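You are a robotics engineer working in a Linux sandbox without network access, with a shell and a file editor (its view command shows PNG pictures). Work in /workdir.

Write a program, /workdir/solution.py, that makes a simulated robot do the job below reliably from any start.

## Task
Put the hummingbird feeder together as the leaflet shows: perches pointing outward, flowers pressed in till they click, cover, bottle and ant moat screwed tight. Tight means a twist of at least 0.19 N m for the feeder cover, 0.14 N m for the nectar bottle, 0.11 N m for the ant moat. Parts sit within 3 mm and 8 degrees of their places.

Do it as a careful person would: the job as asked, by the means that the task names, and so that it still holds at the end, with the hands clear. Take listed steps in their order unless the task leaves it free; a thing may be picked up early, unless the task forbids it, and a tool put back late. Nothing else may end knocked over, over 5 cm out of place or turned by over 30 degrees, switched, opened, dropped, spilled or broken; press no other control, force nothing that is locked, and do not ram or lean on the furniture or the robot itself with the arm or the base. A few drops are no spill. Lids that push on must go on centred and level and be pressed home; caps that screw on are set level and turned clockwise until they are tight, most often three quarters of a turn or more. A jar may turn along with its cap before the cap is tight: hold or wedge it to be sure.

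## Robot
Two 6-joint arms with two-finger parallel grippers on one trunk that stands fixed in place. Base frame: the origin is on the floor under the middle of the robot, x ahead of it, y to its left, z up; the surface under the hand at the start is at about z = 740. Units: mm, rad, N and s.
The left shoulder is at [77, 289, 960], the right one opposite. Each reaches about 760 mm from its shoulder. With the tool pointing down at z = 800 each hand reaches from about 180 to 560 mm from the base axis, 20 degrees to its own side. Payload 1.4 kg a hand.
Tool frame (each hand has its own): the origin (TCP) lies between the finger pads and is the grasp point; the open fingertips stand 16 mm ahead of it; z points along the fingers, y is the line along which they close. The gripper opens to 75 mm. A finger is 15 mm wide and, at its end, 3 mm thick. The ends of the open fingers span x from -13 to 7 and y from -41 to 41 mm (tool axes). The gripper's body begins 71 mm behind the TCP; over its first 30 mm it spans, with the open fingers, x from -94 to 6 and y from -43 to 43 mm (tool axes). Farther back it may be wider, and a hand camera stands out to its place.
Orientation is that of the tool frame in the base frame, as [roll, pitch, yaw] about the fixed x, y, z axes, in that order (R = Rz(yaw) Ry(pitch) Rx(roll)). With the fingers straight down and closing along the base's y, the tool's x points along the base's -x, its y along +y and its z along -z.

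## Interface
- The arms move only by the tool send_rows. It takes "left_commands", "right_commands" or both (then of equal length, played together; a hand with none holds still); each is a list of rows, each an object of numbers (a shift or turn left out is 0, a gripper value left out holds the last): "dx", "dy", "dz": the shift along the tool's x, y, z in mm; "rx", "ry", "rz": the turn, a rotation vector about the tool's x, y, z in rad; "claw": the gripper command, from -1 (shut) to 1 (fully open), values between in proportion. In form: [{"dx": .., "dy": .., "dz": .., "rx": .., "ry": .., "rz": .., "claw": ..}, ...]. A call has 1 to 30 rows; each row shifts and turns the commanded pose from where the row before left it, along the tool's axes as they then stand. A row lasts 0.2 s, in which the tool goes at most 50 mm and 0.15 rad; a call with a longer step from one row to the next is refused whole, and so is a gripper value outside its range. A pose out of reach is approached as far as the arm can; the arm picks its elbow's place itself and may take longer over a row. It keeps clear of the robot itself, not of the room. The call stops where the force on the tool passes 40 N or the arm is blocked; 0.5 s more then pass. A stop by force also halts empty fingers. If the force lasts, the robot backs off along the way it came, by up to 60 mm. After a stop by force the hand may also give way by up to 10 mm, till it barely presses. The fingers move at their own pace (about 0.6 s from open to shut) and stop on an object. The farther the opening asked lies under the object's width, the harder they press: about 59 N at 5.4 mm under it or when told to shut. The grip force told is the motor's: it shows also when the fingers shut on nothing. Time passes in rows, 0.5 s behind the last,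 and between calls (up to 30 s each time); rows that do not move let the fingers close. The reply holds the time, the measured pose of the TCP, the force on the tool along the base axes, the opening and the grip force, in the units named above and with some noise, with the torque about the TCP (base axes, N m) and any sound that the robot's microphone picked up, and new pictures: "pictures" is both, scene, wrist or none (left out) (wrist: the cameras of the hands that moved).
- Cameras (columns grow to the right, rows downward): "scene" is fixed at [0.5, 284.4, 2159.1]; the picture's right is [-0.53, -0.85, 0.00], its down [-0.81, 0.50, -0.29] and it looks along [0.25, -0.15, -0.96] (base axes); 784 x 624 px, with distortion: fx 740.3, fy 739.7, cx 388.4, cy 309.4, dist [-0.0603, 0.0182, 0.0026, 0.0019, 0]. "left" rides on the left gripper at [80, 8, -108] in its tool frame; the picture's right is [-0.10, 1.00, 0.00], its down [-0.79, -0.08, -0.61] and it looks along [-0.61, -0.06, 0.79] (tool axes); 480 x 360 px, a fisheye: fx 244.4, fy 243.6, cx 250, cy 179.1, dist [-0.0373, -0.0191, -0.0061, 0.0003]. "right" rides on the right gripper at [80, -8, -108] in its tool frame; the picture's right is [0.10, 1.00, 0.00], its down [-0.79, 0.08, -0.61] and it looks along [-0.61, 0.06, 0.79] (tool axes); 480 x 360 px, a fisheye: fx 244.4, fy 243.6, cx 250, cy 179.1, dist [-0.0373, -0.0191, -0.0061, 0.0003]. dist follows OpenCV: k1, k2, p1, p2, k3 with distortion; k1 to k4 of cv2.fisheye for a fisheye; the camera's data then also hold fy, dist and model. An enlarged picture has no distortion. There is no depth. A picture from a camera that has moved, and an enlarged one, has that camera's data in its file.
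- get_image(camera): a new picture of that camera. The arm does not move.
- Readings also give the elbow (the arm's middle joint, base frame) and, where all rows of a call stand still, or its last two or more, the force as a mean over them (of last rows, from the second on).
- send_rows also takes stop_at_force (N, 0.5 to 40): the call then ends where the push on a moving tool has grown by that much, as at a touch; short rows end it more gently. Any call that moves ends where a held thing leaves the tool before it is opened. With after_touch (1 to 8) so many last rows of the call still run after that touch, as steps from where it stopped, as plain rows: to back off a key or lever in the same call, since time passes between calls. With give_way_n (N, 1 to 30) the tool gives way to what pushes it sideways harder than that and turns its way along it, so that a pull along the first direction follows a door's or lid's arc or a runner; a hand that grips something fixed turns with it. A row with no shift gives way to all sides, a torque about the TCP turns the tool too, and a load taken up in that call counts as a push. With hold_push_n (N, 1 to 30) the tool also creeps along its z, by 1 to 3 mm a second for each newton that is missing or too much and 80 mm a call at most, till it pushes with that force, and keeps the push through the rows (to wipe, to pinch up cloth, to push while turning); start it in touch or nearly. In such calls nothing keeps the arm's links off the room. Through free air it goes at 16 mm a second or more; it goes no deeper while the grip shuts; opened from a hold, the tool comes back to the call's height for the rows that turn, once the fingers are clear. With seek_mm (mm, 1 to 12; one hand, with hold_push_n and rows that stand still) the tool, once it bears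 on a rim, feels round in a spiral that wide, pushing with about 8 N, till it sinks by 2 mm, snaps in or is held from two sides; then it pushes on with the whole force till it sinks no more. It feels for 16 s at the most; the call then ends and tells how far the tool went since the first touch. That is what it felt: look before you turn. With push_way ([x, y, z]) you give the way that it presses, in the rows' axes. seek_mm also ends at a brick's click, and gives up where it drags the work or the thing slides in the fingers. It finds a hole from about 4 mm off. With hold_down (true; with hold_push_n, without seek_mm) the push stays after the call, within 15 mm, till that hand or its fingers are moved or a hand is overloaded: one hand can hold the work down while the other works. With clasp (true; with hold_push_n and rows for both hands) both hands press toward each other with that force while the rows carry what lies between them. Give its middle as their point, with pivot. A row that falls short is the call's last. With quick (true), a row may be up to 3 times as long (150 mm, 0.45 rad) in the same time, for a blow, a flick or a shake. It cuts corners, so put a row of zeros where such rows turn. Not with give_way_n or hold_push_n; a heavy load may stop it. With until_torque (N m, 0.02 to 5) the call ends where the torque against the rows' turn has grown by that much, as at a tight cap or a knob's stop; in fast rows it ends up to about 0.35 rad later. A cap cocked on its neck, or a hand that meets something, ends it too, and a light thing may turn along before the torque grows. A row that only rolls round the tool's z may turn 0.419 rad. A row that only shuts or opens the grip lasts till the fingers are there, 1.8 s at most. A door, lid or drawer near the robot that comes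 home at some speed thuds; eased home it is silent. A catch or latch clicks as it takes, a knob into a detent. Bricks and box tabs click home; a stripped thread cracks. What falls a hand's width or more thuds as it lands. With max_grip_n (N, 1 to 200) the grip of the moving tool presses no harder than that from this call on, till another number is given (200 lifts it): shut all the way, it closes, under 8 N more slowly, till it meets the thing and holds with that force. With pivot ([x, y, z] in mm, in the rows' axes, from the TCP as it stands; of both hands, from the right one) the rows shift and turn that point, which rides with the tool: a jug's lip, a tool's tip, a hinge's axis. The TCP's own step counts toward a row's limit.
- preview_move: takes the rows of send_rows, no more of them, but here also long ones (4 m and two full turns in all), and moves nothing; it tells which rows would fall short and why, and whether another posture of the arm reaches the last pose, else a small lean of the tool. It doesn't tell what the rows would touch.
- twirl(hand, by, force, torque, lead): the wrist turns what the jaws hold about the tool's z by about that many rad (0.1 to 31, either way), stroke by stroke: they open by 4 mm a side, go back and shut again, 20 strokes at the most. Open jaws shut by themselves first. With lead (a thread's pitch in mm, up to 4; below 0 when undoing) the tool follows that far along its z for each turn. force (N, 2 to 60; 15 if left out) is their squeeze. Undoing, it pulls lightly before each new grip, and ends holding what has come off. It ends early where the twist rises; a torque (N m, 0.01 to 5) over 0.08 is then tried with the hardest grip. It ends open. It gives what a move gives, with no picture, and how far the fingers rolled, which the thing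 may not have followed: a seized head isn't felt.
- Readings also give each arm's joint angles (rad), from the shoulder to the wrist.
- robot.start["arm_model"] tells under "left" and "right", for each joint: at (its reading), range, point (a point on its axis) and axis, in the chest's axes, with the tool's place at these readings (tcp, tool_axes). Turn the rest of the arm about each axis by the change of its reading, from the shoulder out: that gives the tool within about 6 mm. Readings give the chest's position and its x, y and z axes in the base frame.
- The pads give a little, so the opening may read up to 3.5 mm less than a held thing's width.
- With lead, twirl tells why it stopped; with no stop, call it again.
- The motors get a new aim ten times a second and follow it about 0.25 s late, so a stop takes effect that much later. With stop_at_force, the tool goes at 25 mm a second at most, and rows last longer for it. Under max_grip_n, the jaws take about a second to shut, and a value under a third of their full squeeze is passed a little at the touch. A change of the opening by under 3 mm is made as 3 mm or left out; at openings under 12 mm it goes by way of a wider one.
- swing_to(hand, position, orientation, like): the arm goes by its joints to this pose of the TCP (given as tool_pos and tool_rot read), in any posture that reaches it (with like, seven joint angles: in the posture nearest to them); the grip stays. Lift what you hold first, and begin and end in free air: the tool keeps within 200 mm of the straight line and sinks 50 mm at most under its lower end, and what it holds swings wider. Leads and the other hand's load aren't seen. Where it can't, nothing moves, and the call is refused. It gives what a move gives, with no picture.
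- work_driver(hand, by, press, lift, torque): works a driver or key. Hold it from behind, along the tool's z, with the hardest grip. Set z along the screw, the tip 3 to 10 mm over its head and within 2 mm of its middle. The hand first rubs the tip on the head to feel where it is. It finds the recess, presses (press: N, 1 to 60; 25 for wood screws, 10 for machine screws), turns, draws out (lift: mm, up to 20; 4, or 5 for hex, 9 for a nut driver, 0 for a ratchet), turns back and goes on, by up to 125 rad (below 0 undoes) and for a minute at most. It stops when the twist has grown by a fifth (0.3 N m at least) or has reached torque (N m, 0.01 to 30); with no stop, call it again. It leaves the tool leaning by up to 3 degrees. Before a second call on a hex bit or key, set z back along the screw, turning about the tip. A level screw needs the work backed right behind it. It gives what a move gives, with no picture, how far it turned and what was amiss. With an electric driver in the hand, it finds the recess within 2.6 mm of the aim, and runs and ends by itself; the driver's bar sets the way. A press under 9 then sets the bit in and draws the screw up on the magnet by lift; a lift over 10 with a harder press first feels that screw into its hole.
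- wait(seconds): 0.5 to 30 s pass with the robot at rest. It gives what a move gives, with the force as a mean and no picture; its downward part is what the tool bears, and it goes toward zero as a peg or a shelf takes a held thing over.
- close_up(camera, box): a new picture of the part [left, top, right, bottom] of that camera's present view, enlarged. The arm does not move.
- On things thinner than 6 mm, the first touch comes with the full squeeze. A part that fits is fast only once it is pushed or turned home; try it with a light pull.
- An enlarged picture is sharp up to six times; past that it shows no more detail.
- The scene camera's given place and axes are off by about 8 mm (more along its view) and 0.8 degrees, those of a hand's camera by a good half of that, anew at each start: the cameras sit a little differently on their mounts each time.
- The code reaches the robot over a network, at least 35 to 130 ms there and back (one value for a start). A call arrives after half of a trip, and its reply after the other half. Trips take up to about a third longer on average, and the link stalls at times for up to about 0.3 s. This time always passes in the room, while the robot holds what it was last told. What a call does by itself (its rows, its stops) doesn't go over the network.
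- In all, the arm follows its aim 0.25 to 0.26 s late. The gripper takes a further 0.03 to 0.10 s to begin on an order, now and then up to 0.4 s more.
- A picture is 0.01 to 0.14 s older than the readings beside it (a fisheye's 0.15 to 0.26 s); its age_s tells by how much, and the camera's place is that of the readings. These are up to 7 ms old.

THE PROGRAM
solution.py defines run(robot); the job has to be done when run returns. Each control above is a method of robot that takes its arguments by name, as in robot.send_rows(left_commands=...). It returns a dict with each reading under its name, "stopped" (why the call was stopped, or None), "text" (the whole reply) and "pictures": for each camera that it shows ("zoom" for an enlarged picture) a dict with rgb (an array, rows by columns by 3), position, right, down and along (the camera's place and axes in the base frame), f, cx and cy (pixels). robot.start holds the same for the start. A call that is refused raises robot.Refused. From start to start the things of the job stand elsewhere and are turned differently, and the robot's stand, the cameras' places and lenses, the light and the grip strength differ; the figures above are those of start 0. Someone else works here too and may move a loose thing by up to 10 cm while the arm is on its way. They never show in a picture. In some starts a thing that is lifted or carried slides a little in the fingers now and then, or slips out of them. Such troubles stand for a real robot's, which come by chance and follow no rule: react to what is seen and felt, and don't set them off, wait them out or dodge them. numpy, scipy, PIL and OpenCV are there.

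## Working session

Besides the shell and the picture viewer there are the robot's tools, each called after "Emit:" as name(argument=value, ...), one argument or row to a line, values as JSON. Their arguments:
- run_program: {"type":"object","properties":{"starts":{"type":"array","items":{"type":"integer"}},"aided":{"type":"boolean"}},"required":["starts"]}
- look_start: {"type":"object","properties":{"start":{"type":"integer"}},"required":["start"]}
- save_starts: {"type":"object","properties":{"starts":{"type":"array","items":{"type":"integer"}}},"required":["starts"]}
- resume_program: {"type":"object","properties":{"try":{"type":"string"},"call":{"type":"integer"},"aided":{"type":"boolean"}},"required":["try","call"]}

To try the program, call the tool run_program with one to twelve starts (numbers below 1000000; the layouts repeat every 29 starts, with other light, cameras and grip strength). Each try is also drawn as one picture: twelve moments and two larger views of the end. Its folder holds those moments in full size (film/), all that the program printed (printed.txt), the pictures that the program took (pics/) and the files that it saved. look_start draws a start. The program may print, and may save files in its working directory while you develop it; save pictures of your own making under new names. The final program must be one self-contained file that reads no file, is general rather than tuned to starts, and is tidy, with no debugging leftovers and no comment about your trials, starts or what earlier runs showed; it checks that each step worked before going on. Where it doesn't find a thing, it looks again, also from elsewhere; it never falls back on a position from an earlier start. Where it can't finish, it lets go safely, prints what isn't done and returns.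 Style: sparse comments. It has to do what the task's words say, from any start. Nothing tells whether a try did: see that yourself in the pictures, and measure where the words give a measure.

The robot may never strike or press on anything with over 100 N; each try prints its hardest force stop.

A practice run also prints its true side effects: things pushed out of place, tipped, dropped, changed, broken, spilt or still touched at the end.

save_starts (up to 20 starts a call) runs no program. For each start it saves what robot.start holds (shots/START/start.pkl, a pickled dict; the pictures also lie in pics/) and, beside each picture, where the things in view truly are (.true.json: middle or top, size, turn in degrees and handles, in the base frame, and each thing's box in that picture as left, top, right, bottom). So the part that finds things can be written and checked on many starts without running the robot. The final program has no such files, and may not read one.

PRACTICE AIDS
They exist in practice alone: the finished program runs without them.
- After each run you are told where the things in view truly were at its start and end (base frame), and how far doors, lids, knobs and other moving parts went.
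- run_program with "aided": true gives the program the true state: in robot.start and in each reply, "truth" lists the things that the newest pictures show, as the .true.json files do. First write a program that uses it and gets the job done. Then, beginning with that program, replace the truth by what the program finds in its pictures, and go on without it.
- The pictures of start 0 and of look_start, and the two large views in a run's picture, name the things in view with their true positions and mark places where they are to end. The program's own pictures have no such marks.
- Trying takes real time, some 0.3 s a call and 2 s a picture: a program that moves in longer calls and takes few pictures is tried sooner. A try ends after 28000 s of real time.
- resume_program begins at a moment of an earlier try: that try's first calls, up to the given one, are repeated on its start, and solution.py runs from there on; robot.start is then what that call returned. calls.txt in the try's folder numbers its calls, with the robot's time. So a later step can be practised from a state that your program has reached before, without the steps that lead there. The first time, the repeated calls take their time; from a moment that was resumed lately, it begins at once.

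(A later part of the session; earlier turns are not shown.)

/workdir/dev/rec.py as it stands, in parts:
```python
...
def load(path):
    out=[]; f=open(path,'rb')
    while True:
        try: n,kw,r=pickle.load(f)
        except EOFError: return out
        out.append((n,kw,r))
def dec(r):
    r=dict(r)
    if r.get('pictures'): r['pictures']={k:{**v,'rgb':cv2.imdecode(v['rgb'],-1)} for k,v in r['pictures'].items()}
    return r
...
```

```bash
cd /workdir/dev; cat src/e_arm.py src/f_room.py
```

```text
# -------------------------------------------------------------------- arms

WOBBLE = variance(0.6, 0.6, 0.6, 0.12, 0.12, 0.12)
ROW_KEYS = ('dx', 'dy', 'dz', 'rx', 'ry', 'rz')


class Arm:
    """One arm. Goals are true poses; the readings and commands are off from them."""

    def __init__(self, robot, side, estimate):
        self.robot, self.side, self.estimate = robot, side, estimate
        self.shoulder = shift(60, 300 * SIDE[side], 960)
        self.base = Node(estimate, None, self.shoulder, variance(3, 3, 5, 0.4, 0.7, 0.3))
        self.joints = Joints(estimate, self.base)
        self.flange = Node(estimate, self.joints, np.eye(4), variance(1.5, 1, 1.5, 0.3, 0.3, 0.3))
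        self.hand = Node(estimate, self.flange, np.eye(4), WOBBLE)
        data = robot.start['pictures'][side]
        self.camera = Camera(estimate, side, data, self.hand, MOUNT[side], np.zeros((6, 6)))
        self.camera.arm = self
        self.reading = self.load = None
        self.take(robot.start)
        self.given_mount = inverse(self.reading) @ given_pose(data)

    def take(self, reply):
        self.reply, self.opening = reply, reply[self.side + '_gripper_width']
        rotation = Rotation.from_euler('xyz', reply[self.side + '_tool_rot']).as_matrix()
        self.note(frame(rotation, reply[self.side + '_tool_pos']))

    def note(self, reading):
        if self.reading is not None:
            distance, angle = gap(self.reading, reading)
            keep = np.exp(-distance / 400 - angle / 60)
            self.hand.local = twist(untwist(self.hand.local) * keep)
            self.estimate.loosen(self.hand, WOBBLE * (1 - keep ** 2), keep)
        self.reading = reading
        self.joints.note(joint_angles(inverse(self.shoulder) @ reading)[0])

    def pose(self):
        return self.hand.pose()

    def solve(self, poses):
        """True joint angles for true tool poses, and the degrees to spare at the tightest limit."""
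        angles, stretch = joint_angles(inverse(self.base.local) @ poses @ inverse(self.flange.local @ self.hand.local))
        read = angles - self.joints.errors[:6]
        return angles, np.minimum(np.minimum(read - LOWEST, HIGHEST - read).min(-1), stretch * 0.8)

    def true_pose(self, angles):
        return self.base.local @ links(angles)[-1] @ self.flange.local @ self.hand.local

    def to_reading(self, pose):
        angles = self.solve(pose)[0]
        return self.shoulder @ links(angles - self.joints.error(angles - self.joints.error(angles)))[-1]

    def send(self, steps, opening=None, **options):
        rows = [dict(zip(ROW_KEYS, map(float, [*step[:3], *np.radians(step[3:])]))) for step in steps]
        if opening is not None:
            rows[0]['claw'] = float(np.clip(opening / 37.5 - 1, -1, 1))
        for first in range(0, len(rows), 30):
            self.take(self.robot.send_rows(**{self.side + '_commands': rows[first:first + 30]}, **options))
            if self.reply['stopped']:
                return self.reply['stopped']

    def follow(self, path, opening=None, rest=3, **options):
        readings = [self.reading] + [self.to_reading(pose) for pose in path]
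        steps = [untwist(inverse(a) @ b) for a, b in zip(readings, readings[1:])]
        return self.send(steps + [np.zeros(6)] * rest, opening, **options)

    def line(self, goal, pace=15.0, **options):
        start = self.pose()
        step = untwist(inverse(start) @ goal)
        count = int(max(norm(step[:3]) / pace, norm(step[3:]) / 5)) + 1
        return self.follow([start @ twist(step * (i + 1) / count) for i in range(count)], **options)

    def move(self, goal, within=(1.0, 1.0), tries=4, **options):
        """Goes straight to a pose, and makes up for what the soft joints leave undone."""
        for _ in range(tries):
            stopped = self.line(goal, **options)
            if stopped:
                raise Setback(f'the {self.side} arm was stopped: {stopped}')
            if np.all(np.less(gap(self.pose(), goal), within)):
                return

    def grip(self, opening, force=200):
        self.send([np.zeros(6)], opening, max_grip_n=force)
        return self.opening

    def body(self, angles=None):
        """Centres of 45 mm balls that fill the arm from the elbow to the wrist."""
        frames = self.joints.frames if angles is None else links(angles)
        spine = np.array([frames[1][:3, 3], frames[2][:3, 3], moved(frames[2], (-60, 0, 60)),
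                          frames[3][:3, 3], frames[4][:3, 3]])
        return moved(self.base.local, np.linspace(spine[:-1], spine[1:], 6)[1:].reshape(-1, 3))
# ---------------------------------------------------------------- the room

def turns(tilts, step, spins=(0,), top=360):
    return [turn(Z, yaw) @ turn(Y, lean) @ turn(Z, spin) for lean in tilts
            for yaw in (np.arange(0, top, step) if lean % 180 else [0]) for spin in spins]


FLAT = (BASIN, COVER, BOARD, BLOCK)
PERCH_REST = 27.0
LIKELY = {BASIN: turns([0], 0, range(0, 72, 6)), COVER: turns([0], 0, range(0, 72, 12)),
          BOARD: turns([0], 0, range(0, 180, 6)), BLOCK: turns([0], 0, range(0, 180, 9)),
          PERCH: [turn(Z, yaw) @ turn(Y, pitch) @ turn(X, roll) for yaw in range(0, 360, 10)
                  for pitch, roll in ((PERCH_REST, 0), (0, 0), (-16, 73), (-16, -73), (5, 180))],
          FLOWER: turns((0, 22, 45, 68, 90, 124, 150, 180), 20, (0, 24, 48)),
          BOTTLE: turns((0, 90), 5), MOAT: turns((0, 80, 100), 12, range(0, 180, 45))}
USUAL_TILT = {BASIN: 0, COVER: 0, BOARD: 0, BLOCK: 0, PERCH: PERCH_REST, FLOWER: 0, BOTTLE: 90, MOAT: 90}
ANY_WAY = turns(range(0, 181, 20), 20, range(0, 360, 24))
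AREAS = {BASIN: (3000, 24000), COVER: (3000, 20000), BOARD: (7000, 48000), BLOCK: (2000, 14000),
         PERCH: (110, 1500), FLOWER: (110, 1200), MOAT: (450, 3600), BOTTLE: (150, 9000)}
CHEST = Convex(box((0, 150), (-420, 420), (850, 900))).surface(20)


class Room:
    """What is known of the things on the table, and how to look at them and move among them."""

    def __init__(self, robot):
        self.robot, self.estimate = robot, Estimate()
        self.arms = [Arm(robot, side, self.estimate) for side in SIDE]
        data = robot.start['pictures']['scene']
        self.scene = Camera(self.estimate, 'scene', data, None, given_pose(data), variance(6, 6, 12, 0.7, 0.7, 0.7))
        shapes = [BASIN, COVER, BOARD, BLOCK, BOTTLE, MOAT] + [PERCH] * 5 + [FLOWER] * 5
        self.things = [Thing(self.estimate, shape) for shape in shapes]
        self.footprints = []
        self.basin, self.cover, self.board, self.block, self.bottle, self.moat = self.things[:6]

    def known(self, *without):
        return [thing for thing in self.things if thing.known and thing not in without]

    def other(self, arm):
        return self.arms[arm is self.arms[0]]

    # Pictures

    def snap(self, camera, box=None):
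        if box is None:
            data = self.robot.get_image(camera=camera.name)['pictures'][camera.name]
        else:
            data = self.robot.close_up(camera=camera.name, box=box)['pictures']['zoom']
        if camera.arm:
            camera.arm.note(given_pose(data) @ inverse(camera.arm.given_mount))
        return Picture(data, camera, camera.balance)

    def zoom(self, camera, points, margin):
        """An enlarged picture that shows these points with a margin around them."""
        lens, seen = camera.lens, moved(inverse(camera.pose()), points)
        pixels, rim_width = lens.pixels(seen), (30 * lens.fisheye, 0)
        low, high = np.clip([pixels.min(0), pixels.max(0)], 0, lens.size)
        side = np.clip((high - low).max() + 2 * margin * lens.focal[0] / norm(seen).mean(), 64, 300)
        corner = np.clip((low + high - side) / 2, rim_width, lens.size - rim_width - side)
        return self.snap(camera, [int(v) for v in (*corner, *(corner + side))])

    def around(self, camera, *without):
        view = inverse(camera.pose())
        return ([(thing.shape, view @ thing.pose()) for thing in self.known(*without)]
                + [(gripper(arm.opening), view @ arm.pose()) for arm in self.arms])

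    def find_fingers(self, arm):
        """Finds where the camera truly sits on its hand, from the open fingers in its picture."""
        shape = Shape('fingers', 'black', fingers(arm.opening, ((0, 3), (2, 4)), 0))
        roots = Shape('roots', 'black', fingers(arm.opening + 1, ((3, 5), (4, 7))))
        picture = self.zoom(arm.camera, moved(arm.pose(), shape.corners[shape.corners[:, 2] > -15]), 22)
        poses = [inverse(MOUNT[arm.side]) @ shift(x, y, z) for x in (-5, 5) for y in (-5, 5) for z in (-5, 5)]
        spread = variance(6, 6, 6, 0.2, 0.2, 0.2)
        best = max((Match(shape, picture, pose, spread, [(roots, pose)], 30) for pose in poses),
                   key=lambda match: match.merit)
        best = Match(shape, picture, frame(poses[0][:3, :3], best.pose[:3, 3]), spread, [(roots, best.pose)], 8)
        print('fingers', arm.side, round(best.score, 2), best.merit, untwist(inverse(best.pose) @ inverse(MOUNT[arm.side])))  # DEV
        if best.score > 0.7:
            arm.camera.local = inverse(best.pose)
        return best.score > 0.7

    def doubt(self, thing, slack):
        """Covariance for a thing that may have been pushed by about slack."""
        if thing.shape in FLAT and thing.parent is None:
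            return variance(slack, slack, 0, 0, 0, slack)
        return variance(slack, slack, slack, 2 * slack, 2 * slack, 2 * slack)

    def root(self, thing):
        return self.root(thing.parent) if isinstance(thing.parent, Thing) else thing

    def accept(self, camera, thing, match):
        for slack in (0, 2, 10):
            self.estimate.loosen(self.root(thing), self.doubt(self.root(thing), slack))
            news, surprise = self.estimate.weigh(camera, thing, match)
            if surprise < 35:
                break
        self.last = surprise, slack, match.score, match.merit  # DEV
        self.estimate.update(*news)
        thing.sights.append(unit(camera.pose()[:3, 3] - thing.middle()))

    def track(self, picture, thing, least=0.75):
        """Refines a thing's pose, if the picture shows it about where it is expected."""
        pose, _, spread = self.estimate.expect(picture.camera, thing)
        spread = 4 * spread + variance(1, 1, 1, 1, 1, 1)
        scale = picture.focal[0] / norm(pose[:3, 3])
        reach = np.clip(scale * np.sqrt(np.trace(spread[:3, :3])), 6, 26)
        match = Match(thing.shape, picture, pose, spread, self.around(picture.camera, thing), reach)
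        self.last = match.score, match.merit  # DEV
        if match.score < least or match.merit < 12:
            return False
        self.accept(picture.camera, thing, match)
        return True

    def recognise(self, picture, thing, place, ways=None):
        """The best match of a loose thing near a place, searched over the ways that it may lie."""
        shape, eye = thing.shape, picture.camera.pose()
        poses, others = [], self.around(picture.camera, thing)
        for way in LIKELY[shape] if ways is None else ways:
            pose = shape.resting(way, place)
            rise = (moved(pose, shape.centre)[2] - place[2]) / (eye[2, 3] - place[2])
            poses.append(inverse(eye) @ shift(*(rise * (eye[:3, 3] - place))[:2]) @ pose)
        spread = variance(20, 20, 20, 2, 2, 10) if shape in FLAT else variance(20, 20, 20, 12, 12, 12)
        best = max(search(shape, picture, poses, spread, others),
                   key=lambda match: match.merit - 4 * (abs(tilt(eye @ match.pose) - USUAL_TILT[shape]) > 6))
        if thing.known and best.score > 0.7:
            pose = shape.nearest(best.pose, inverse(eye) @ thing.pose())
            best = Match(shape, picture, pose, spread, others, 3)
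        foot = moved(eye @ best.pose, shape.corners)[:, 2].min() - TABLE
        doubt = 12 + 0.04 * norm(best.pose[:3, 3])
        self.last = best.score, best.merit, foot  # DEV
        if best.score > 0.75 and best.merit > 20 and -doubt < foot < doubt + 35 * (shape not in FLAT):
            return best

    def adopt(self, camera, thing, match):
        """Takes a match as the thing's pose, afresh unless it agrees with what was known."""
        pose = camera.pose() @ match.pose
        if not thing.known or self.estimate.weigh(camera, thing, match)[1] > 60:
            if thing.shape in FLAT:
                pose = levelled(pose)
                thing.hang(None, shift(z=TABLE - pose[2, 3]) @ pose, variance(50, 50, 0.2, 0.05, 0.05, 30))
            else:
                thing.hang(None, pose, variance(50, 50, 50, 30, 30, 30))
            thing.known, thing.sights = True, []
        self.accept(camera, thing, match)

    def spots(self, picture, thing):
        """Places where a wide picture has the thing's colour and nothing known accounts for it."""
        shape, eye = thing.shape, picture.camera.pose()
        taken = np.zeros(picture.size[::-1], np.uint8)
        for other, pose in self.around(picture.camera, thing):
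            if other.colour == shape.colour:
                picture.paint(other.pieces, pose, taken)
        mask = picture.colour('ring' if shape.rings else shape.colour)[1].astype(np.uint8)
        mask &= 1 - cv2.dilate(taken, np.ones((9, 9)))
        if shape.rings:
            _, labels, stats, _ = cv2.connectedComponentsWithStats(mask)
            mask &= stats[labels, 2:4].max(-1) >= 12
            span = 45 * picture.focal[0] / (eye[2, 3] - TABLE)
            mask = cv2.morphologyEx(mask, cv2.MORPH_CLOSE, np.ones((int(span) | 1,) * 2))
        _, _, stats, centres = cv2.connectedComponentsWithStats(mask)
        places = []
        for area, centre in zip(stats[1:, cv2.CC_STAT_AREA], centres[1:]):
            ray = eye[:3, :3] @ picture.ray(centre) if area > 12 else np.zeros(3)
            if ray[2] < -0.4:
                run = (TABLE + min(shape.centre[2], 28) + 4 - eye[2, 3]) / ray[2]
                if AREAS[shape][0] < area * (run / picture.focal[0]) ** 2 < AREAS[shape][1]:
                    places.append(eye[:3, 3] + run * ray)
        return places

    def reach_of(self, place):
        return min(norm(place[:2] - arm.shoulder[:2, 3]) for arm in self.arms)

    def discover(self, wide, things, wanted, limit=3):
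        """Looks closely where a wide picture may show things; wanted rates places, and those below 1 are tried."""
        failed = []
        for thing in things:
            places = [place for place in self.spots(wide, thing) if wanted(place) < 1 and place[0] > 170
                      and not any(shape is thing.shape and norm(place - spot) < 8 for shape, spot in failed)]
            for place in sorted(places, key=wanted)[:limit]:
                picture = self.zoom(wide.camera, place[None], thing.shape.radius * 1.25 + 12)
                match = self.recognise(picture, thing, place)
                print('   discover', wide.camera.name, thing.shape.name, place.round(), np.round(self.last, 2), bool(match))  # DEV
                if match:
                    self.adopt(wide.camera, thing, match)
                    break
                failed.append((thing.shape, place))

    def look(self, arm, thing, *more):
        """Takes a close picture of a thing and refines it; more things in that picture are refined too."""
        spread = self.estimate.expect(arm.camera, thing)[2]
        picture = self.zoom(arm.camera, thing.corners(), 6 + min(30, 2 * np.sqrt(np.trace(spread[:3, :3]))))
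        seen = self.track(picture, thing)
        if not seen and thing.parent is None:
            match = self.recognise(picture, thing, thing.middle())
            if match:
                self.adopt(arm.camera, thing, match)
                seen = 'again'
        print('   look', self.robot.n, arm.side, thing.shape.name, seen, np.round(self.last, 2), thing.middle().round(1), tilt(thing.pose()).round(1))  # DEV
        for other in more:
            self.track(picture, other)
        return seen

    # Room to move

    def ground(self):
        """Axes and bounds of the rectangle around all places where things were found: that much is table."""
        yaw = np.degrees(np.arctan2(*self.board.pose()[1::-1, 0])) if self.board.known else 0
        axes = turn(Z, 45 - (yaw + 45) % 90)[:2, :2]
        points = np.vstack(self.footprints) @ axes.T
        return axes, points.min(0), points.max(0)

    def obstacles(self, arm, *without, parked=False):
        """Points on all that the arm may meet, balls that fill the other arm, and the x where the leaflet may stand."""
        other = self.other(arm)
        pose = self.home(other) if parked else other.pose()
        things = [moved(thing.pose(), thing.shape.surface) for thing in self.known(arm.load, *without)]
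        back = max([620] + [points[:, 0].max() for points in self.footprints])
        return np.vstack(things + [CHEST, moved(pose, gripper(other.opening).surface)]), other.body(other.solve(pose)[0]), back

    def clearance(self, arm, pose, opening, obstacles, load=None, limit=25.0):
        """The least distance from the hand at a pose, and from a load (shape, pose in the hand), to anything."""
        points, balls, back = obstacles
        hand = gripper(opening)
        corners, body = moved(pose, hand.corners), arm.body(arm.solve(pose)[0])
        least = min(limit, corners[:, 2].min() - TABLE, body[:, 2].min() - 45 - TABLE,
                    (back + 35 + 0.2 * (corners[:, 2] - TABLE) - corners[:, 0]).min(),
                    norm(balls[:, None] - body).min() - 100, norm(balls[:, None] - corners).min() - 60)
        high = points[points[:, 2] > body[-12:, 2].min() - 45 - limit]
        least = min(least, norm(high[:, None] - body[-12:]).min(initial=np.inf) - 45)
        for shape, place in [(hand, pose)] + ([(load[0], pose @ load[1])] if load else []):
            near = moved(inverse(place), points[norm(points - moved(place, shape.centre)) < shape.radius + limit])
            least = min([least] + [piece.distance(near, limit) for piece in shape.pieces])
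        return least

    def route(self, arm, goal, opening):
        """Tool poses from here to a goal: the lowest of some arches that stays clear."""
        obstacles, start = self.obstacles(arm), arm.pose()
        load = (arm.load.shape, arm.load.local) if arm.load else None
        width = max(opening, arm.opening)

        def room(pose):
            foot = moved(pose @ load[1], load[0].corners)[:, 2].min() - TABLE if load else np.inf
            return min(foot, self.clearance(arm, pose, width, obstacles, load))

        def raised(pose, height):
            inward = unit(arm.shoulder[:2, 3] - pose[:2, 3])
            for pull in (0, 0.3, 0.7, 1.2):
                via = shift(*(pull * height * inward), height) @ pose
                if arm.solve(via)[1] > 2:
                    return via

        ends, best = (room(start), room(goal)), (-np.inf, None)
        low = min(start[2, 3], goal[2, 3])
        arches = [[raised(pose, max(0, low + height - pose[2, 3])) for pose in (start, goal)]
                  for height in (0, 25, 55, 90, 130, 180, 240, 300)]
        arches += [[arch[0], self.home(arm), arch[1]] for arch in arches[::2]]
        for vias in (arch for arch in arches if all(via is not None for via in arch)):
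            path = self.sweep(arm, [start, *vias, goal], 22.0 if load else 32.0)
            spare = np.inf
            for pose in path:
                needed = min(16, *(0.6 * min(end, 15) - 1 + 0.2 * gap(pose, place)[0]
                                   for end, place in zip(ends, (start, goal))))
                spare = min(spare, room(pose) - needed)
                if spare < min(0, best[0]):
                    break
            if spare >= 0:
                return path
            best = max(best, (spare, path), key=lambda pair: pair[0])
        if best[0] < -8:
            raise Setback('no clear way was found')
        return best[1]

    def sweep(self, arm, poses, pace):
        path = []
        for a, b in zip(poses, poses[1:]):
            first, last = arm.solve(a)[0], arm.solve(b)[0]
            fine = arm.true_pose(np.linspace(first, last, 11))
            steps = np.array([gap(c, d) for c, d in zip(fine, fine[1:])]).max(0) * 10
            count = int(np.ceil(max(steps[0] / pace, steps[1] / 6.5) - 0.01))
            path += list(arm.true_pose(np.linspace(first, last, count + 1)[1:]))
        return path or poses[-1:]

    def travel(self, arm, goal, opening=None, within=(3.0, 2.0)):
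        path = self.route(arm, goal, arm.opening if opening is None else opening)
        stopped = arm.follow(path, opening)
        if stopped:
            raise Setback(f'the {arm.side} arm was stopped: {stopped}')
        if not np.all(np.less(gap(arm.pose(), goal), within)):
            arm.move(goal, within, 2)

    def home(self, arm):
        return pointing_down((270, 470 * SIDE[arm.side], 985), 35 * SIDE[arm.side], 10)

    def viewpoints(self, arm, place, distances, floor=TABLE + 50):
        """Tool poses that show a place in the free part of the camera's picture."""
        heading = np.degrees(np.arctan2(*(place[:2] - arm.shoulder[:2, 3])[::-1]))
        sight = turn(X, 18)[:3, 2]
        poses = []
        for distance, yaw, lean, roll in itertools.product(distances, (-60, -30, 0, 30, 60), (-15, 0, 15, 30), (-40, 0, 40)):
            pose = pointing_down((0, 0, 0), heading + yaw, lean, roll)
            poses.append(shift(*(place - moved(pose @ arm.camera.local, distance * sight))) @ pose)
        poses = np.array(poses)
        return poses[(arm.solve(poses)[1] > 8) & (poses[:, 2, 3] > floor) & (poses[:, 0, 3] > 190)]
```

```bash
cd /workdir/dev; cat src/g_plan.py; cat rec.py exp.py dv.py build.py; cat ../solution.py; ls . ../runs ../shots
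```

```text
# ---------------------------------------------------------------- planning

class Grip:
    """A way to hold a shape: tool poses in its frame, one for each turn of it that makes no difference."""

    def __init__(self, poses, width, opening, cost=0.0, kind='main'):
        self.poses, self.width, self.opening, self.cost, self.kind = poses, width, opening, cost, kind


def make_grips(shape, spins, *families):
    """Families give kind, frames whose y is the closing line, width, opening, pitches, depths and cost."""
    grips = []
    for kind, bases, width, opening, pitches, depths, cost in families:
        for base, pitch in itertools.product(bases, pitches):
            for rank, depth in enumerate(depths):
                poses = spins @ base @ turn(Y, 180 - pitch) @ shift(x=1.5, z=-depth)
                if all(piece.distance(moved(inverse(pose), shape.surface), 5) > 0.3
                       for pose in poses[:3] for piece in gripper(width + 2.5).pieces):
                    grips.append(Grip(poses, width, opening, cost + 0.25 * rank, kind))
    return grips


def all_grips():
    round_spins, both = turn(Z, np.arange(0, 360, 20)), turn(Z, np.array([0, 180]))
    circle = range(-180, 180, 10)
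    return {
        BASIN: make_grips(BASIN, BASIN.symmetries,
                          ('main', shift(77, 0, 9) @ both, 19.5, 40, range(-30, 51, 10), (10, 13), 0)),
        COVER: make_grips(COVER, round_spins, ('main', [shift(z=22)], 33.8, 54, range(-30, 51, 10), (9, 12), 0)),
        PERCH: make_grips(PERCH, np.eye(4)[None],
                          ('main', shift(2.5, 0, 7) @ both, 15, 31, circle, (11, 13.5), 0),
                          ('rod', [shift(22, 0, 7.6) @ turn(X, roll) @ end for roll in range(0, 360, 15) for end in both],
                           5.3, 19, (-15, 0, 20, 40), (11,), 1.5)),
        FLOWER: make_grips(FLOWER, round_spins,
                           ('main', [shift(z=8.3)], 13.6, 29, circle, (11, 13.5), 0),
                           ('petals', [shift(z=1.2)], 26.5, 42, circle, (8, 11), 1.0)),
        BOTTLE: make_grips(BOTTLE, round_spins,
                           ('main', [shift(z=95)], 55.4, 75, range(-150, 151, 10), (3,), 0),
                           ('main', [shift(z=72), shift(z=120)], 55.4, 75, range(-150, 151, 10), (3,), 0.4),
                           ('neck', [shift(z=11)], 26, 46, range(-150, 151, 10), (8,), 3.0)),
        MOAT: make_grips(MOAT, round_spins, ('main', [shift(z=24.5)], 44.2, 64, circle, (6, 10), 0)),
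    }


# Poses in which a part may be set down between two grips, with their cost.
RESTS = {BASIN: [], COVER: [(np.eye(4), 0)],
         PERCH: [(way, 0) for way in turns([PERCH_REST], 30)],
         FLOWER: [(np.eye(4), 0.3)] + [(way, 0) for way in turns([46, 124], 30)]
         + [(way, 1.0) for way in turns([60, 110], 30)],
         BOTTLE: [(way, 0) for way in turns([90], 20)],
         MOAT: [(np.eye(4), 0)] + [(way, 0) for way in turns([90], 30)] + [(way, 1.0) for way in turns([12], 30)]}
REGRIP = 5.0


class Planner:
    def __init__(self, room):
        self.room, self.grips = room, all_grips()

    def free_places(self, *without):
        """Grid points over the part of the table that things have stood on, with the free radius at each."""
        axes, low, high = self.room.ground()
        grid = np.stack(np.meshgrid(*(np.arange(a, b, 10) for a, b in zip(low, high))), -1).reshape(-1, 2)
        inside = np.minimum(grid - low, high - grid).min(1)
        points = np.vstack([moved(thing.pose(), thing.shape.surface) for thing in self.room.known(*without)])
        return grid @ axes, cKDTree(points[:, :2]).query(grid @ axes)[0], inside

    def spots(self, thing, avoid=None):
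        places, free, inside = self.free_places(thing)
        size = norm(thing.shape.corners[:, :2] if thing.shape in FLAT else thing.shape.corners - thing.shape.centre).max()
        if avoid is not None:
            free = np.minimum(free, norm(places - avoid[0]) - avoid[1])
        usable = (free > size + 12) & (inside > min(size, 45))
        reach = [norm(places - arm.shoulder[:2, 3]) for arm in self.room.arms]
        base = 3 * np.clip(size + 55 - free, 0, None) + 0.1 * norm(places - thing.middle()[:2]) + np.where(usable, 0, np.inf)
        wishes = [np.maximum(*reach), norm(places - thing.middle()[:2])]
        wishes += [abs(radius - best) for radius in reach for best in (400, 470)]
        chosen = []
        for wish in wishes:
            cost = base + wish + sum(500 * (norm(places - spot) < 45) for spot in chosen)
            if np.isfinite(cost.min()):
                chosen.append(places[cost.argmin()])
        return chosen

    def strain(self, arm, poses, opening):
        """How awkward tool poses are for an arm, as far as its joints and the table tell."""
        spare = arm.solve(poses)[1]
        corners = gripper(opening).hull
        lowest = (poses[..., 2, :3] @ corners.T).min(-1) + poses[..., 2, 3] - TABLE
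        lean = 180 - tilt(poses)
        return np.where((spare > 3) & (lowest > 1.5), 9 / np.maximum(spare, 3) + (lean / 50) ** 2, np.inf)

    def crowding(self, arm, tool, opening, obstacles):
        """The cost of what stands near a grip and its approach."""
        if min(arm.solve(shift(z=25) @ tool)[1], arm.solve(tool @ shift(z=-45))[1]) < 1.5:
            return np.inf
        spare = np.inf
        for back in (0, 20, 45):
            spare = min(spare, self.room.clearance(arm, tool @ shift(z=-back), opening, obstacles))
            if spare < 1.0:
                return np.inf
        return 2.0 / spare

    def plan(self, thing, goals, wish=None, avoid=None):
        """The cheapest chain of moves (arm, grip, tool pose to take it, tool pose to leave it, goal or None)."""
        direct = self.chain(thing, [], goals, wish)
        if direct[0] < 2 * REGRIP + 1.5:
            return direct[1]
        rests = [(thing.shape.resting(way, spot), cost) for spot in self.spots(thing, avoid) for way, cost in RESTS[thing.shape]]
        cost, moves = min(direct, self.chain(thing, rests, goals, wish), key=lambda result: result[0])
        if not moves:
            raise Setback(f'no way was found to take the {thing.shape.name} to its place')
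        return moves

    def chain(self, thing, rests, goals, wish):
        holds = [(arm, grip) for arm in self.room.arms for grip in self.grips[thing.shape]]
        holder = next((arm for arm in self.room.arms if arm.load is thing), None)
        if holder:
            used = holder.hold
            poses = used.poses @ inverse(used.poses[0]) @ inverse(thing.local)
            holds.append((holder, Grip(poses, used.width, used.opening, used.cost, used.kind)))
        places = np.array([thing.pose()] + [pose for pose, _ in rests] + [pose for pose, _ in goals])
        tolls = np.array([0] + [cost for _, cost in rests + goals])
        first_goal = len(places) - len(goals)
        costs = np.stack([self.strain(arm, places[:, None] @ grip.poses, grip.opening) + grip.cost / 2
                          for arm, grip in holds], 1)
        for index, (arm, grip) in enumerate(holds if wish else ()):
            costs[first_goal:, index] += wish(arm, grip, places[first_goal:, None] @ grip.poses)
        if holder:
            costs[0] = np.inf
            costs[0, -1] = 0
        obstacles = {arm: self.room.obstacles(arm, thing, parked=True) for arm in self.room.arms}
        checked, best = set(), costs.min(2)
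        for _ in range(1500):
            steps = self.shortest(best, tolls, first_goal, bool(holder))
            if steps is None:
                break
            total, steps = steps
            visits = [(place, hold, costs[place, hold].argmin()) for start, hold, end in steps for place in (start, end)]
            fresh = [visit for visit in visits[bool(holder):] if visit not in checked]
            if not fresh:
                tools = [places[place] @ holds[hold][1].poses[spin] for place, hold, spin in visits]
                return total, [(*holds[hold], tools[2 * i], tools[2 * i + 1], end - first_goal if end >= first_goal else None)
                               for i, (_, hold, end) in enumerate(steps)]
            for place, hold, spin in fresh:
                arm, grip = holds[hold]
                checked.add((place, hold, spin))
                costs[place, hold, spin] += self.crowding(arm, places[place] @ grip.poses[spin], grip.opening, obstacles[arm])
                best[place, hold] = costs[place, hold].min()
        return np.inf, None

    @staticmethod
    def shortest(costs, tolls, first_goal, held):
        """Cheapest run of (place, hold, place) from place 0 to a goal."""
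        reached, layers, result = np.r_[0, np.full(len(costs) - 1, np.inf)], [], None
        for depth in range(4 if first_goal > 1 else 1):
            taking = reached[:first_goal, None] + costs[:first_goal]
            if held and depth:
                taking[:, -1] = np.inf
            leaving = taking.min(0) + costs
            reached = leaving.min(1) + tolls + REGRIP
            reached[0] = np.inf
            layers.append((taking.argmin(0), leaving.argmin(1)))
            end = first_goal + reached[first_goal:].argmin()
            if reached[end] < (result[0] if result else np.inf):
                result = reached[end], []
                for starts, holds in layers[::-1]:
                    result[1].insert(0, (starts[holds[end]], holds[end], end))
                    end = starts[holds[end]]
        return result
import pickle, time, numpy as np, cv2
class Rec:
    def __init__(s,robot): s.robot=robot; s.start=robot.start; s.Refused=robot.Refused; s.n=0; s.f=open('rec.pkl','wb'); s.put('start',{},robot.start); s.truth=None
    def put(s,name,kw,r):
        r=dict(r)
        if 'pictures' in r and r['pictures']: r['pictures']={k:{**v,'rgb':cv2.imencode('.png',v['rgb'])[1]} for k,v in r['pictures'].items()}
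        pickle.dump((name,kw,r),s.f); s.f.flush()
    def __getattr__(s,name):
        f=getattr(s.robot,name)
        def call(**kw):
            r=f(**kw); s.n+=1; s.put(name,kw,r)
            if r.get('truth'): s.truth=r['truth']
            return r
        return call
def load(path):
    out=[]; f=open(path,'rb')
    while True:
        try: n,kw,r=pickle.load(f)
        except EOFError: return out
        out.append((n,kw,r))
def dec(r):
    r=dict(r)
    if r.get('pictures'): r['pictures']={k:{**v,'rgb':cv2.imdecode(v['rgb'],-1)} for k,v in r['pictures'].items()}
    return r
class Replay:
    class Refused(Exception): pass
    def __init__(s,path): s.log=load(path); s.start=dec(s.log[0][2]); s.n=0; s.truth=None
    def __getattr__(s,name):
        def call(**kw):
            s.n+=1
            if s.n>=len(s.log) or s.log[s.n][0]!=name: raise EOFError(f'diverged at {s.n}: {name}')
            return dec(s.log[s.n][2])
        return call
from dv import *
from rec import *
import time
def survey(room):
    for arm in room.arms: room.find_fingers(arm)
    missing=lambda:[t for t in room.things if not t.known]
    for arm in room.arms: room.discover(arm,missing(),lambda p:room.reach_of(p)/600)
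    room.travel(room.arms[0],room.home(room.arms[0]))
    for arm in room.arms[::-1]:
        s=SIDE[arm.side]
        for p,yaw,lean in (((400,330*s,985),10*s,5),((430,100*s,985),-25*s,10)):
            room.travel(arm,pointing_down(p,yaw,lean))
            if missing(): room.discover(arm,missing(),lambda p:room.reach_of(p)/720)
        for i in range(7):
            t=[room.basin,room.cover][i%2]
            if not t.known or norm(t.middle()[:2]-arm.shoulder[:2,3])>620: t=room.basin
            P=room.viewpoints(arm,t.middle(),(260,340),940 if missing() else 880)
            if not len(P): continue
            room.travel(arm,P[np.random.RandomState(i).randint(len(P))]); room.look(arm,t)
        for t in room.known():
            u=arm.camera.lens.pixels(moved(inverse(arm.camera.pose()),t.middle()))
        room.travel(arm,room.home(arm))
    for t in room.things: print(t.shape.name,t.known,t.middle().round(1),tilt(t.pose()).round(1))
    for arm in room.arms: print(arm.joints.errors, untwist(arm.flange.local), untwist(inverse(arm.shoulder)@arm.base.local))
def collect(room):
    data=[]; rs=np.random.RandomState(0)
    for arm in room.arms:
        ts=[t for t in room.known() if norm(t.middle()[:2]-arm.shoulder[:2,3])<=room.reach_of(t.middle())+1]
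        for t in ts:
            big=t.shape.radius>40
            P=room.viewpoints(arm,t.middle(),(230,) if big else (165,),TABLE+45); P=P[rs.permutation(len(P))]; n=0
            for pose in P:
                if room.clearance(arm,pose,75,room.obstacles(arm))<22: continue
                room.travel(arm,pose); pic=room.zoom(arm,t.corners(),10); ok=room.track(pic,t)
                if not ok:
                    m=room.recognise(pic,t,t.middle())
                    if m: room.adopt(arm.camera,t,m)
                data.append(dict(call=room.robot.n,name=t.shape.name,i=room.things.index(t),side=arm.side,C=arm.camera.pose(),T=t.pose(),ok=ok,reading=arm.reading,mount=arm.camera.local,others=[(s.name,p) for s,p in room.around(arm.camera,t)]))
                print(t.shape.name,ok,np.round(room.last,2),t.middle().round(1),tilt(t.pose()).round(1)); n+=1
                if n>=(5 if t in (room.bottle,room.moat,room.cover,room.basin) else 2): break
        room.travel(arm,room.home(arm))
    pickle.dump(data,open('data.pkl','wb'))
def run(robot):
    import contextlib
    robot=Rec(robot); t0=time.process_time()
    with open('log.txt','w') as f, contextlib.redirect_stdout(f):
        room=Room(robot); survey(room); collect(room)
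    print('cpu',time.process_time()-t0,[t.shape.name for t in room.things if not t.known])
from lib import *
import pickle
from mont import mont
np.set_printoptions(precision=2,suppress=True,linewidth=170)
def draw(shape,pic,pose,others=(),im=None,col=(0,255,255)):
    im=np.clip(pic.rgb,0,255).astype(np.uint8).copy() if im is None else im
    k,P,N=outline(shape,pose,pic,others)
    for u in pic.pixels(moved(pose,P)): cv2.circle(im,(int(u[0]*16),int(u[1]*16)),14,col,-1,cv2.LINE_AA,4)
    return im
import glob,sys
src='\n\n'.join(open(f).read() for f in sorted(glob.glob('/workdir/dev/src/*.py')))
open('/workdir/dev/lib.py','w').write(src)
if 'final' in sys.argv: open('/workdir/solution.py','w').write(src)
import sys; sys.path.insert(0,'/workdir/dev')
import importlib, exp
def run(robot): exp.run(robot)
.:
__pycache__
a.txt
b.txt
ba.py
base.py
build.py
cal10.pkl
cal18.pkl
cal2.pkl
cal8.pkl
dv.py
exp.py
fit0.py
g1.py
g2.py
g3.py
g4.py
g4b.py
lib.py
mont.py
obs.pkl
rec.py
sfit.py
src
t1.py
t2.py
t3.py
t4.py
t5.py
t6.py
t7.py
v1.py

../runs:
002_start1
004_start1
005_start1
006_start1
007_start1
008_start10
008_start18
008_start2
008_start8
009_start1
010_start1
011_start2
011_start8
012_start24
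012_start25
012_start8

../shots:
0
1
10
11
12
13
14
15
16
17
18
19
2
20
21
22
23
24
25
26
27
28
29
3
30
4
5
58
6
7
8
9
```

View /workdir/start0/pics/000_scene.png

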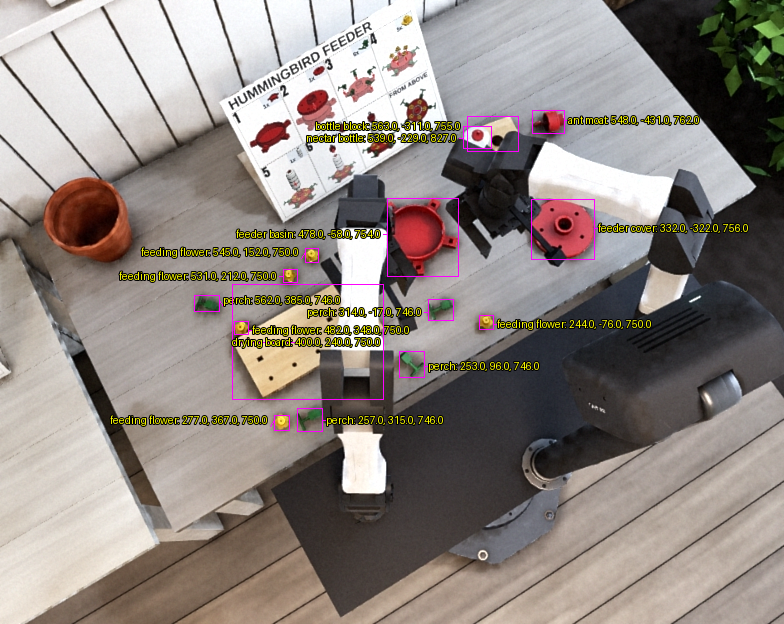

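```bash
cd /workdir/dev; cat > t8.py <<'E'
import pickle,json,glob,numpy as np
np.set_printoptions(precision=0,suppress=True,linewidth=200)
for s in range(0,29):
    d=pickle.load(open(f'/workdir/shots/{s}/start.pkl','rb'))
    p=d['pictures']['scene']
    T={}
    for f in glob.glob(f'/workdir/shots/{s}/pics/*.true.json'):
        j=json.load(open(f))
        for t in (j if isinstance(j,list) else j['things']):
            if t['name'] in('feeder basin','feeder cover','nectar bottle','ant moat','drying board'): T[t['name'].split()[1]]=np.array(t.get('middle',t.get('top')))
    print(s,np.array(p['position']),round(p['f']),*[f'{k}{T[k][:2]}' for k in sorted(T)])
E
python t8.py; cat mont.py; cat ../runs/012_start8/calls.txt | head -8; ls ../runs/012_start8 | head -20
```

```text
import numpy as np, cv2
from PIL import Image
def mont(ims,cols,size,path='/workdir/pics/m.png',labels=None):
    w,h=size if isinstance(size,tuple) else (size,size)
    rows=(len(ims)+cols-1)//cols; W=np.zeros((rows*h,cols*w,3),np.uint8)
    for i,im in enumerate(ims):
        k=min(w/im.shape[1],h/im.shape[0]); a=cv2.resize(np.ascontiguousarray(im),None,fx=k,fy=k,interpolation=cv2.INTER_AREA if k<1 else cv2.INTER_CUBIC)[:h,:w]
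        a=np.ascontiguousarray(a); cv2.putText(a,str(labels[i] if labels else i),(3,14),0,0.45,(0,255,255),1)
        W[(i//cols)*h:(i//cols)*h+a.shape[0],(i%cols)*w:(i%cols)*w+a.shape[1]]=a
    Image.fromarray(W).save(path)
1 0.1 s close_up
2 0.5 s close_up
3 0.8 s get_image
4 0.9 s close_up
5 1.3 s close_up
6 1.6 s close_up
7 1.9 s close_up
8 2.1 s close_up
calls.txt
data.pkl
film
film.png
log.txt
pics
printed.txt
rec.pkl
solution.pyTraceback (most recent call last):
  File "/workdir/dev/t8.py", line 11, in <module>
    print(s,np.array(p['position']),round(p['f']),*[f'{k}{T[k][:2]}' for k in sorted(T)])
                                                          ~~~~^^^^
IndexError: too many indices for array: array is 0-dimensional, but 1 were indexed
```

```bash
cd /workdir/dev; python - <<'E'
import json,glob
j=json.load(open(glob.glob('/workdir/shots/3/pics/*scene.true.json')[0])); print(str(j)[:700])
import pickle,numpy as np
np.set_printoptions(precision=0,suppress=True,linewidth=200)
print([ (s,np.array(pickle.load(open(f'/workdir/shots/{s}/start.pkl','rb'))['pictures']['scene']['position'])) for s in (0,1,2,3,4,5,6,7,8,29,30,58)])
E
```

```text
{'time_s': 0.0, 'things': [{'name': 'feeder basin', 'centre': [545.0, 0.0, 754.0], 'size': [174.0, 165.0, 28.0], 'yaw': -90.0, 'tilt': 0, 'foot_top_z': [740.0, 768.0], 'box': [356, 214, 456, 309]}, {'name': 'perch', 'centre': [366.0, 279.0, 746.0], 'size': [46.0, 36.0, 26.0], 'yaw': -19.0, 'tilt': 27, 'foot_top_z': [724.0, 768.0], 'box': [247, 380, 271, 410]}, {'name': 'perch', 'centre': [640.0, 473.0, 746.0], 'size': [46.0, 36.0, 26.0], 'yaw': 113.0, 'tilt': 27, 'foot_top_z': [724.0, 768.0], 'box': [109, 251, 138, 280]}, {'name': 'perch', 'centre': [343.0, 202.0, 746.0], 'size': [46.0, 36.0, 26.0], 'yaw': 143.0, 'tilt':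 27, 'foot_top_z': [724.0, 768.0], 'box': [290, 384, 317, 417]}, {'name'
[(0, array([   0.,  284., 2159.])), (1, array([ 224.,    9., 1882.])), (2, array([  88.,  157., 2210.])), (3, array([  44.,  136., 1826.])), (4, array([ 166., -281., 1856.])), (5, array([ 248.,   30., 1793.])), (6, array([ 192.,  -73., 1905.])), (7, array([ 182.,  435., 1819.])), (8, array([ 211.,   29., 1898.])), (29, array([  56., -177., 2190.])), (30, array([ 178., -111., 1864.])), (58, array([ 174.,  -69., 1865.]))]
```

```bash
cd /workdir/dev; python - <<'E'
from rec import *
import glob
seen=set()
for p in sorted(glob.glob('../runs/0*/rec.pkl')):
    for n,kw,r in load(p):
        if n=='close_up':
            z=dec(r)['pictures']['zoom']; b=kw['box']; k=(kw['camera']=='scene',(b[2]-b[0])//25)
            if k not in seen: seen.add(k); print(kw,z['rgb'].shape,round(z['f']))
L=load('../runs/012_start8/rec.pkl')
for n,kw,r in L[30:60]:
    if n=='send_rows': print(r['text']); print(r.keys()); break
E
```

```text
{'camera': 'left', 'box': [127, 61, 373, 306]} (480, 480, 3) 374
{'camera': 'left', 'box': [40, 66, 162, 189]} (480, 480, 3) 411
{'camera': 'left', 'box': [109, 91, 255, 237]} (480, 480, 3) 657
{'camera': 'left', 'box': [40, 83, 129, 172]} (480, 480, 3) 533
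{'camera': 'left', 'box': [40, 122, 104, 186]} (480, 480, 3) 770
{'camera': 'right', 'box': [132, 0, 352, 219]} (480, 480, 3) 361
{'camera': 'right', 'box': [172, 22, 330, 180]} (480, 480, 3) 582
{'camera': 'right', 'box': [168, 1, 345, 178]} (480, 480, 3) 467
{'camera': 'left', 'box': [169, 0, 440, 270]} (480, 480, 3) 178
{'camera': 'left', 'box': [142, 0, 440, 297]} (480, 480, 3) 164
{'camera': 'left', 'box': [100, 0, 404, 303]} (480, 480, 3) 221
{'camera': 'left', 'box': [85, 0, 413, 328]} (480, 480, 3) 190
time_s: 20.6
left_tool_pos: [278.3, 474.4, 988.6]
left_tool_rot: [3.14, 0.223, -2.519]
left_wrist_force: [1.4, 1.5, -0.6]
left_mean force: [1.17, 1.23, 0.51]
left_moment: [0.01, 0.07, -0.03]
left_gripper_width: 74.9
left_finger_force: 0.0
left_joint angles: [-0.672, -0.01, 0.0, 1.787, 1.141, 1.562, -0.047]
left_elbow: [72.9, 310.9, 1224.0]
right_tool_pos: [426.5, -96.7, 984.3]
right_tool_rot: [3.122, 0.182, -2.705]
right_wrist_force: [-7.1, -3.6, -3.7]
right_mean force: [-6.66, -3.23, -2.98]
right_moment: [0.03, -0.02, -0.03]
right_gripper_width: 74.9
right_finger_force: 0.0
right_joint angles: [0.497, 0.614, 0.0, 0.986, 1.36, 1.564, 0.061]
right_elbow: [211.1, -217.9, 1175.8]
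right joints allow a turn about the tool's z of: [2.094, -2.094]
chest position: [-0.0, 0.2, 960.0]
chest axes: [[1.0, 0.0, 0.0], [0.0, 1.0, 0.0], [0.0, 0.0, 1.0]]
dict_keys(['stopped', 'text', 'time_s', 'left_tool_pos', 'left_tool_rot', 'left_wrist_force', 'left_mean force', 'left_moment', 'left_gripper_width', 'left_finger_force', 'left_joint angles', 'left_elbow', 'right_tool_pos', 'right_tool_rot', 'right_wrist_force', 'right_mean force', 'right_moment', 'right_gripper_width', 'right_finger_force', 'right_joint angles', 'right_elbow', "right joints allow a turn about the tool's z of", 'chest position', 'chest axes', 'pictures'])
```

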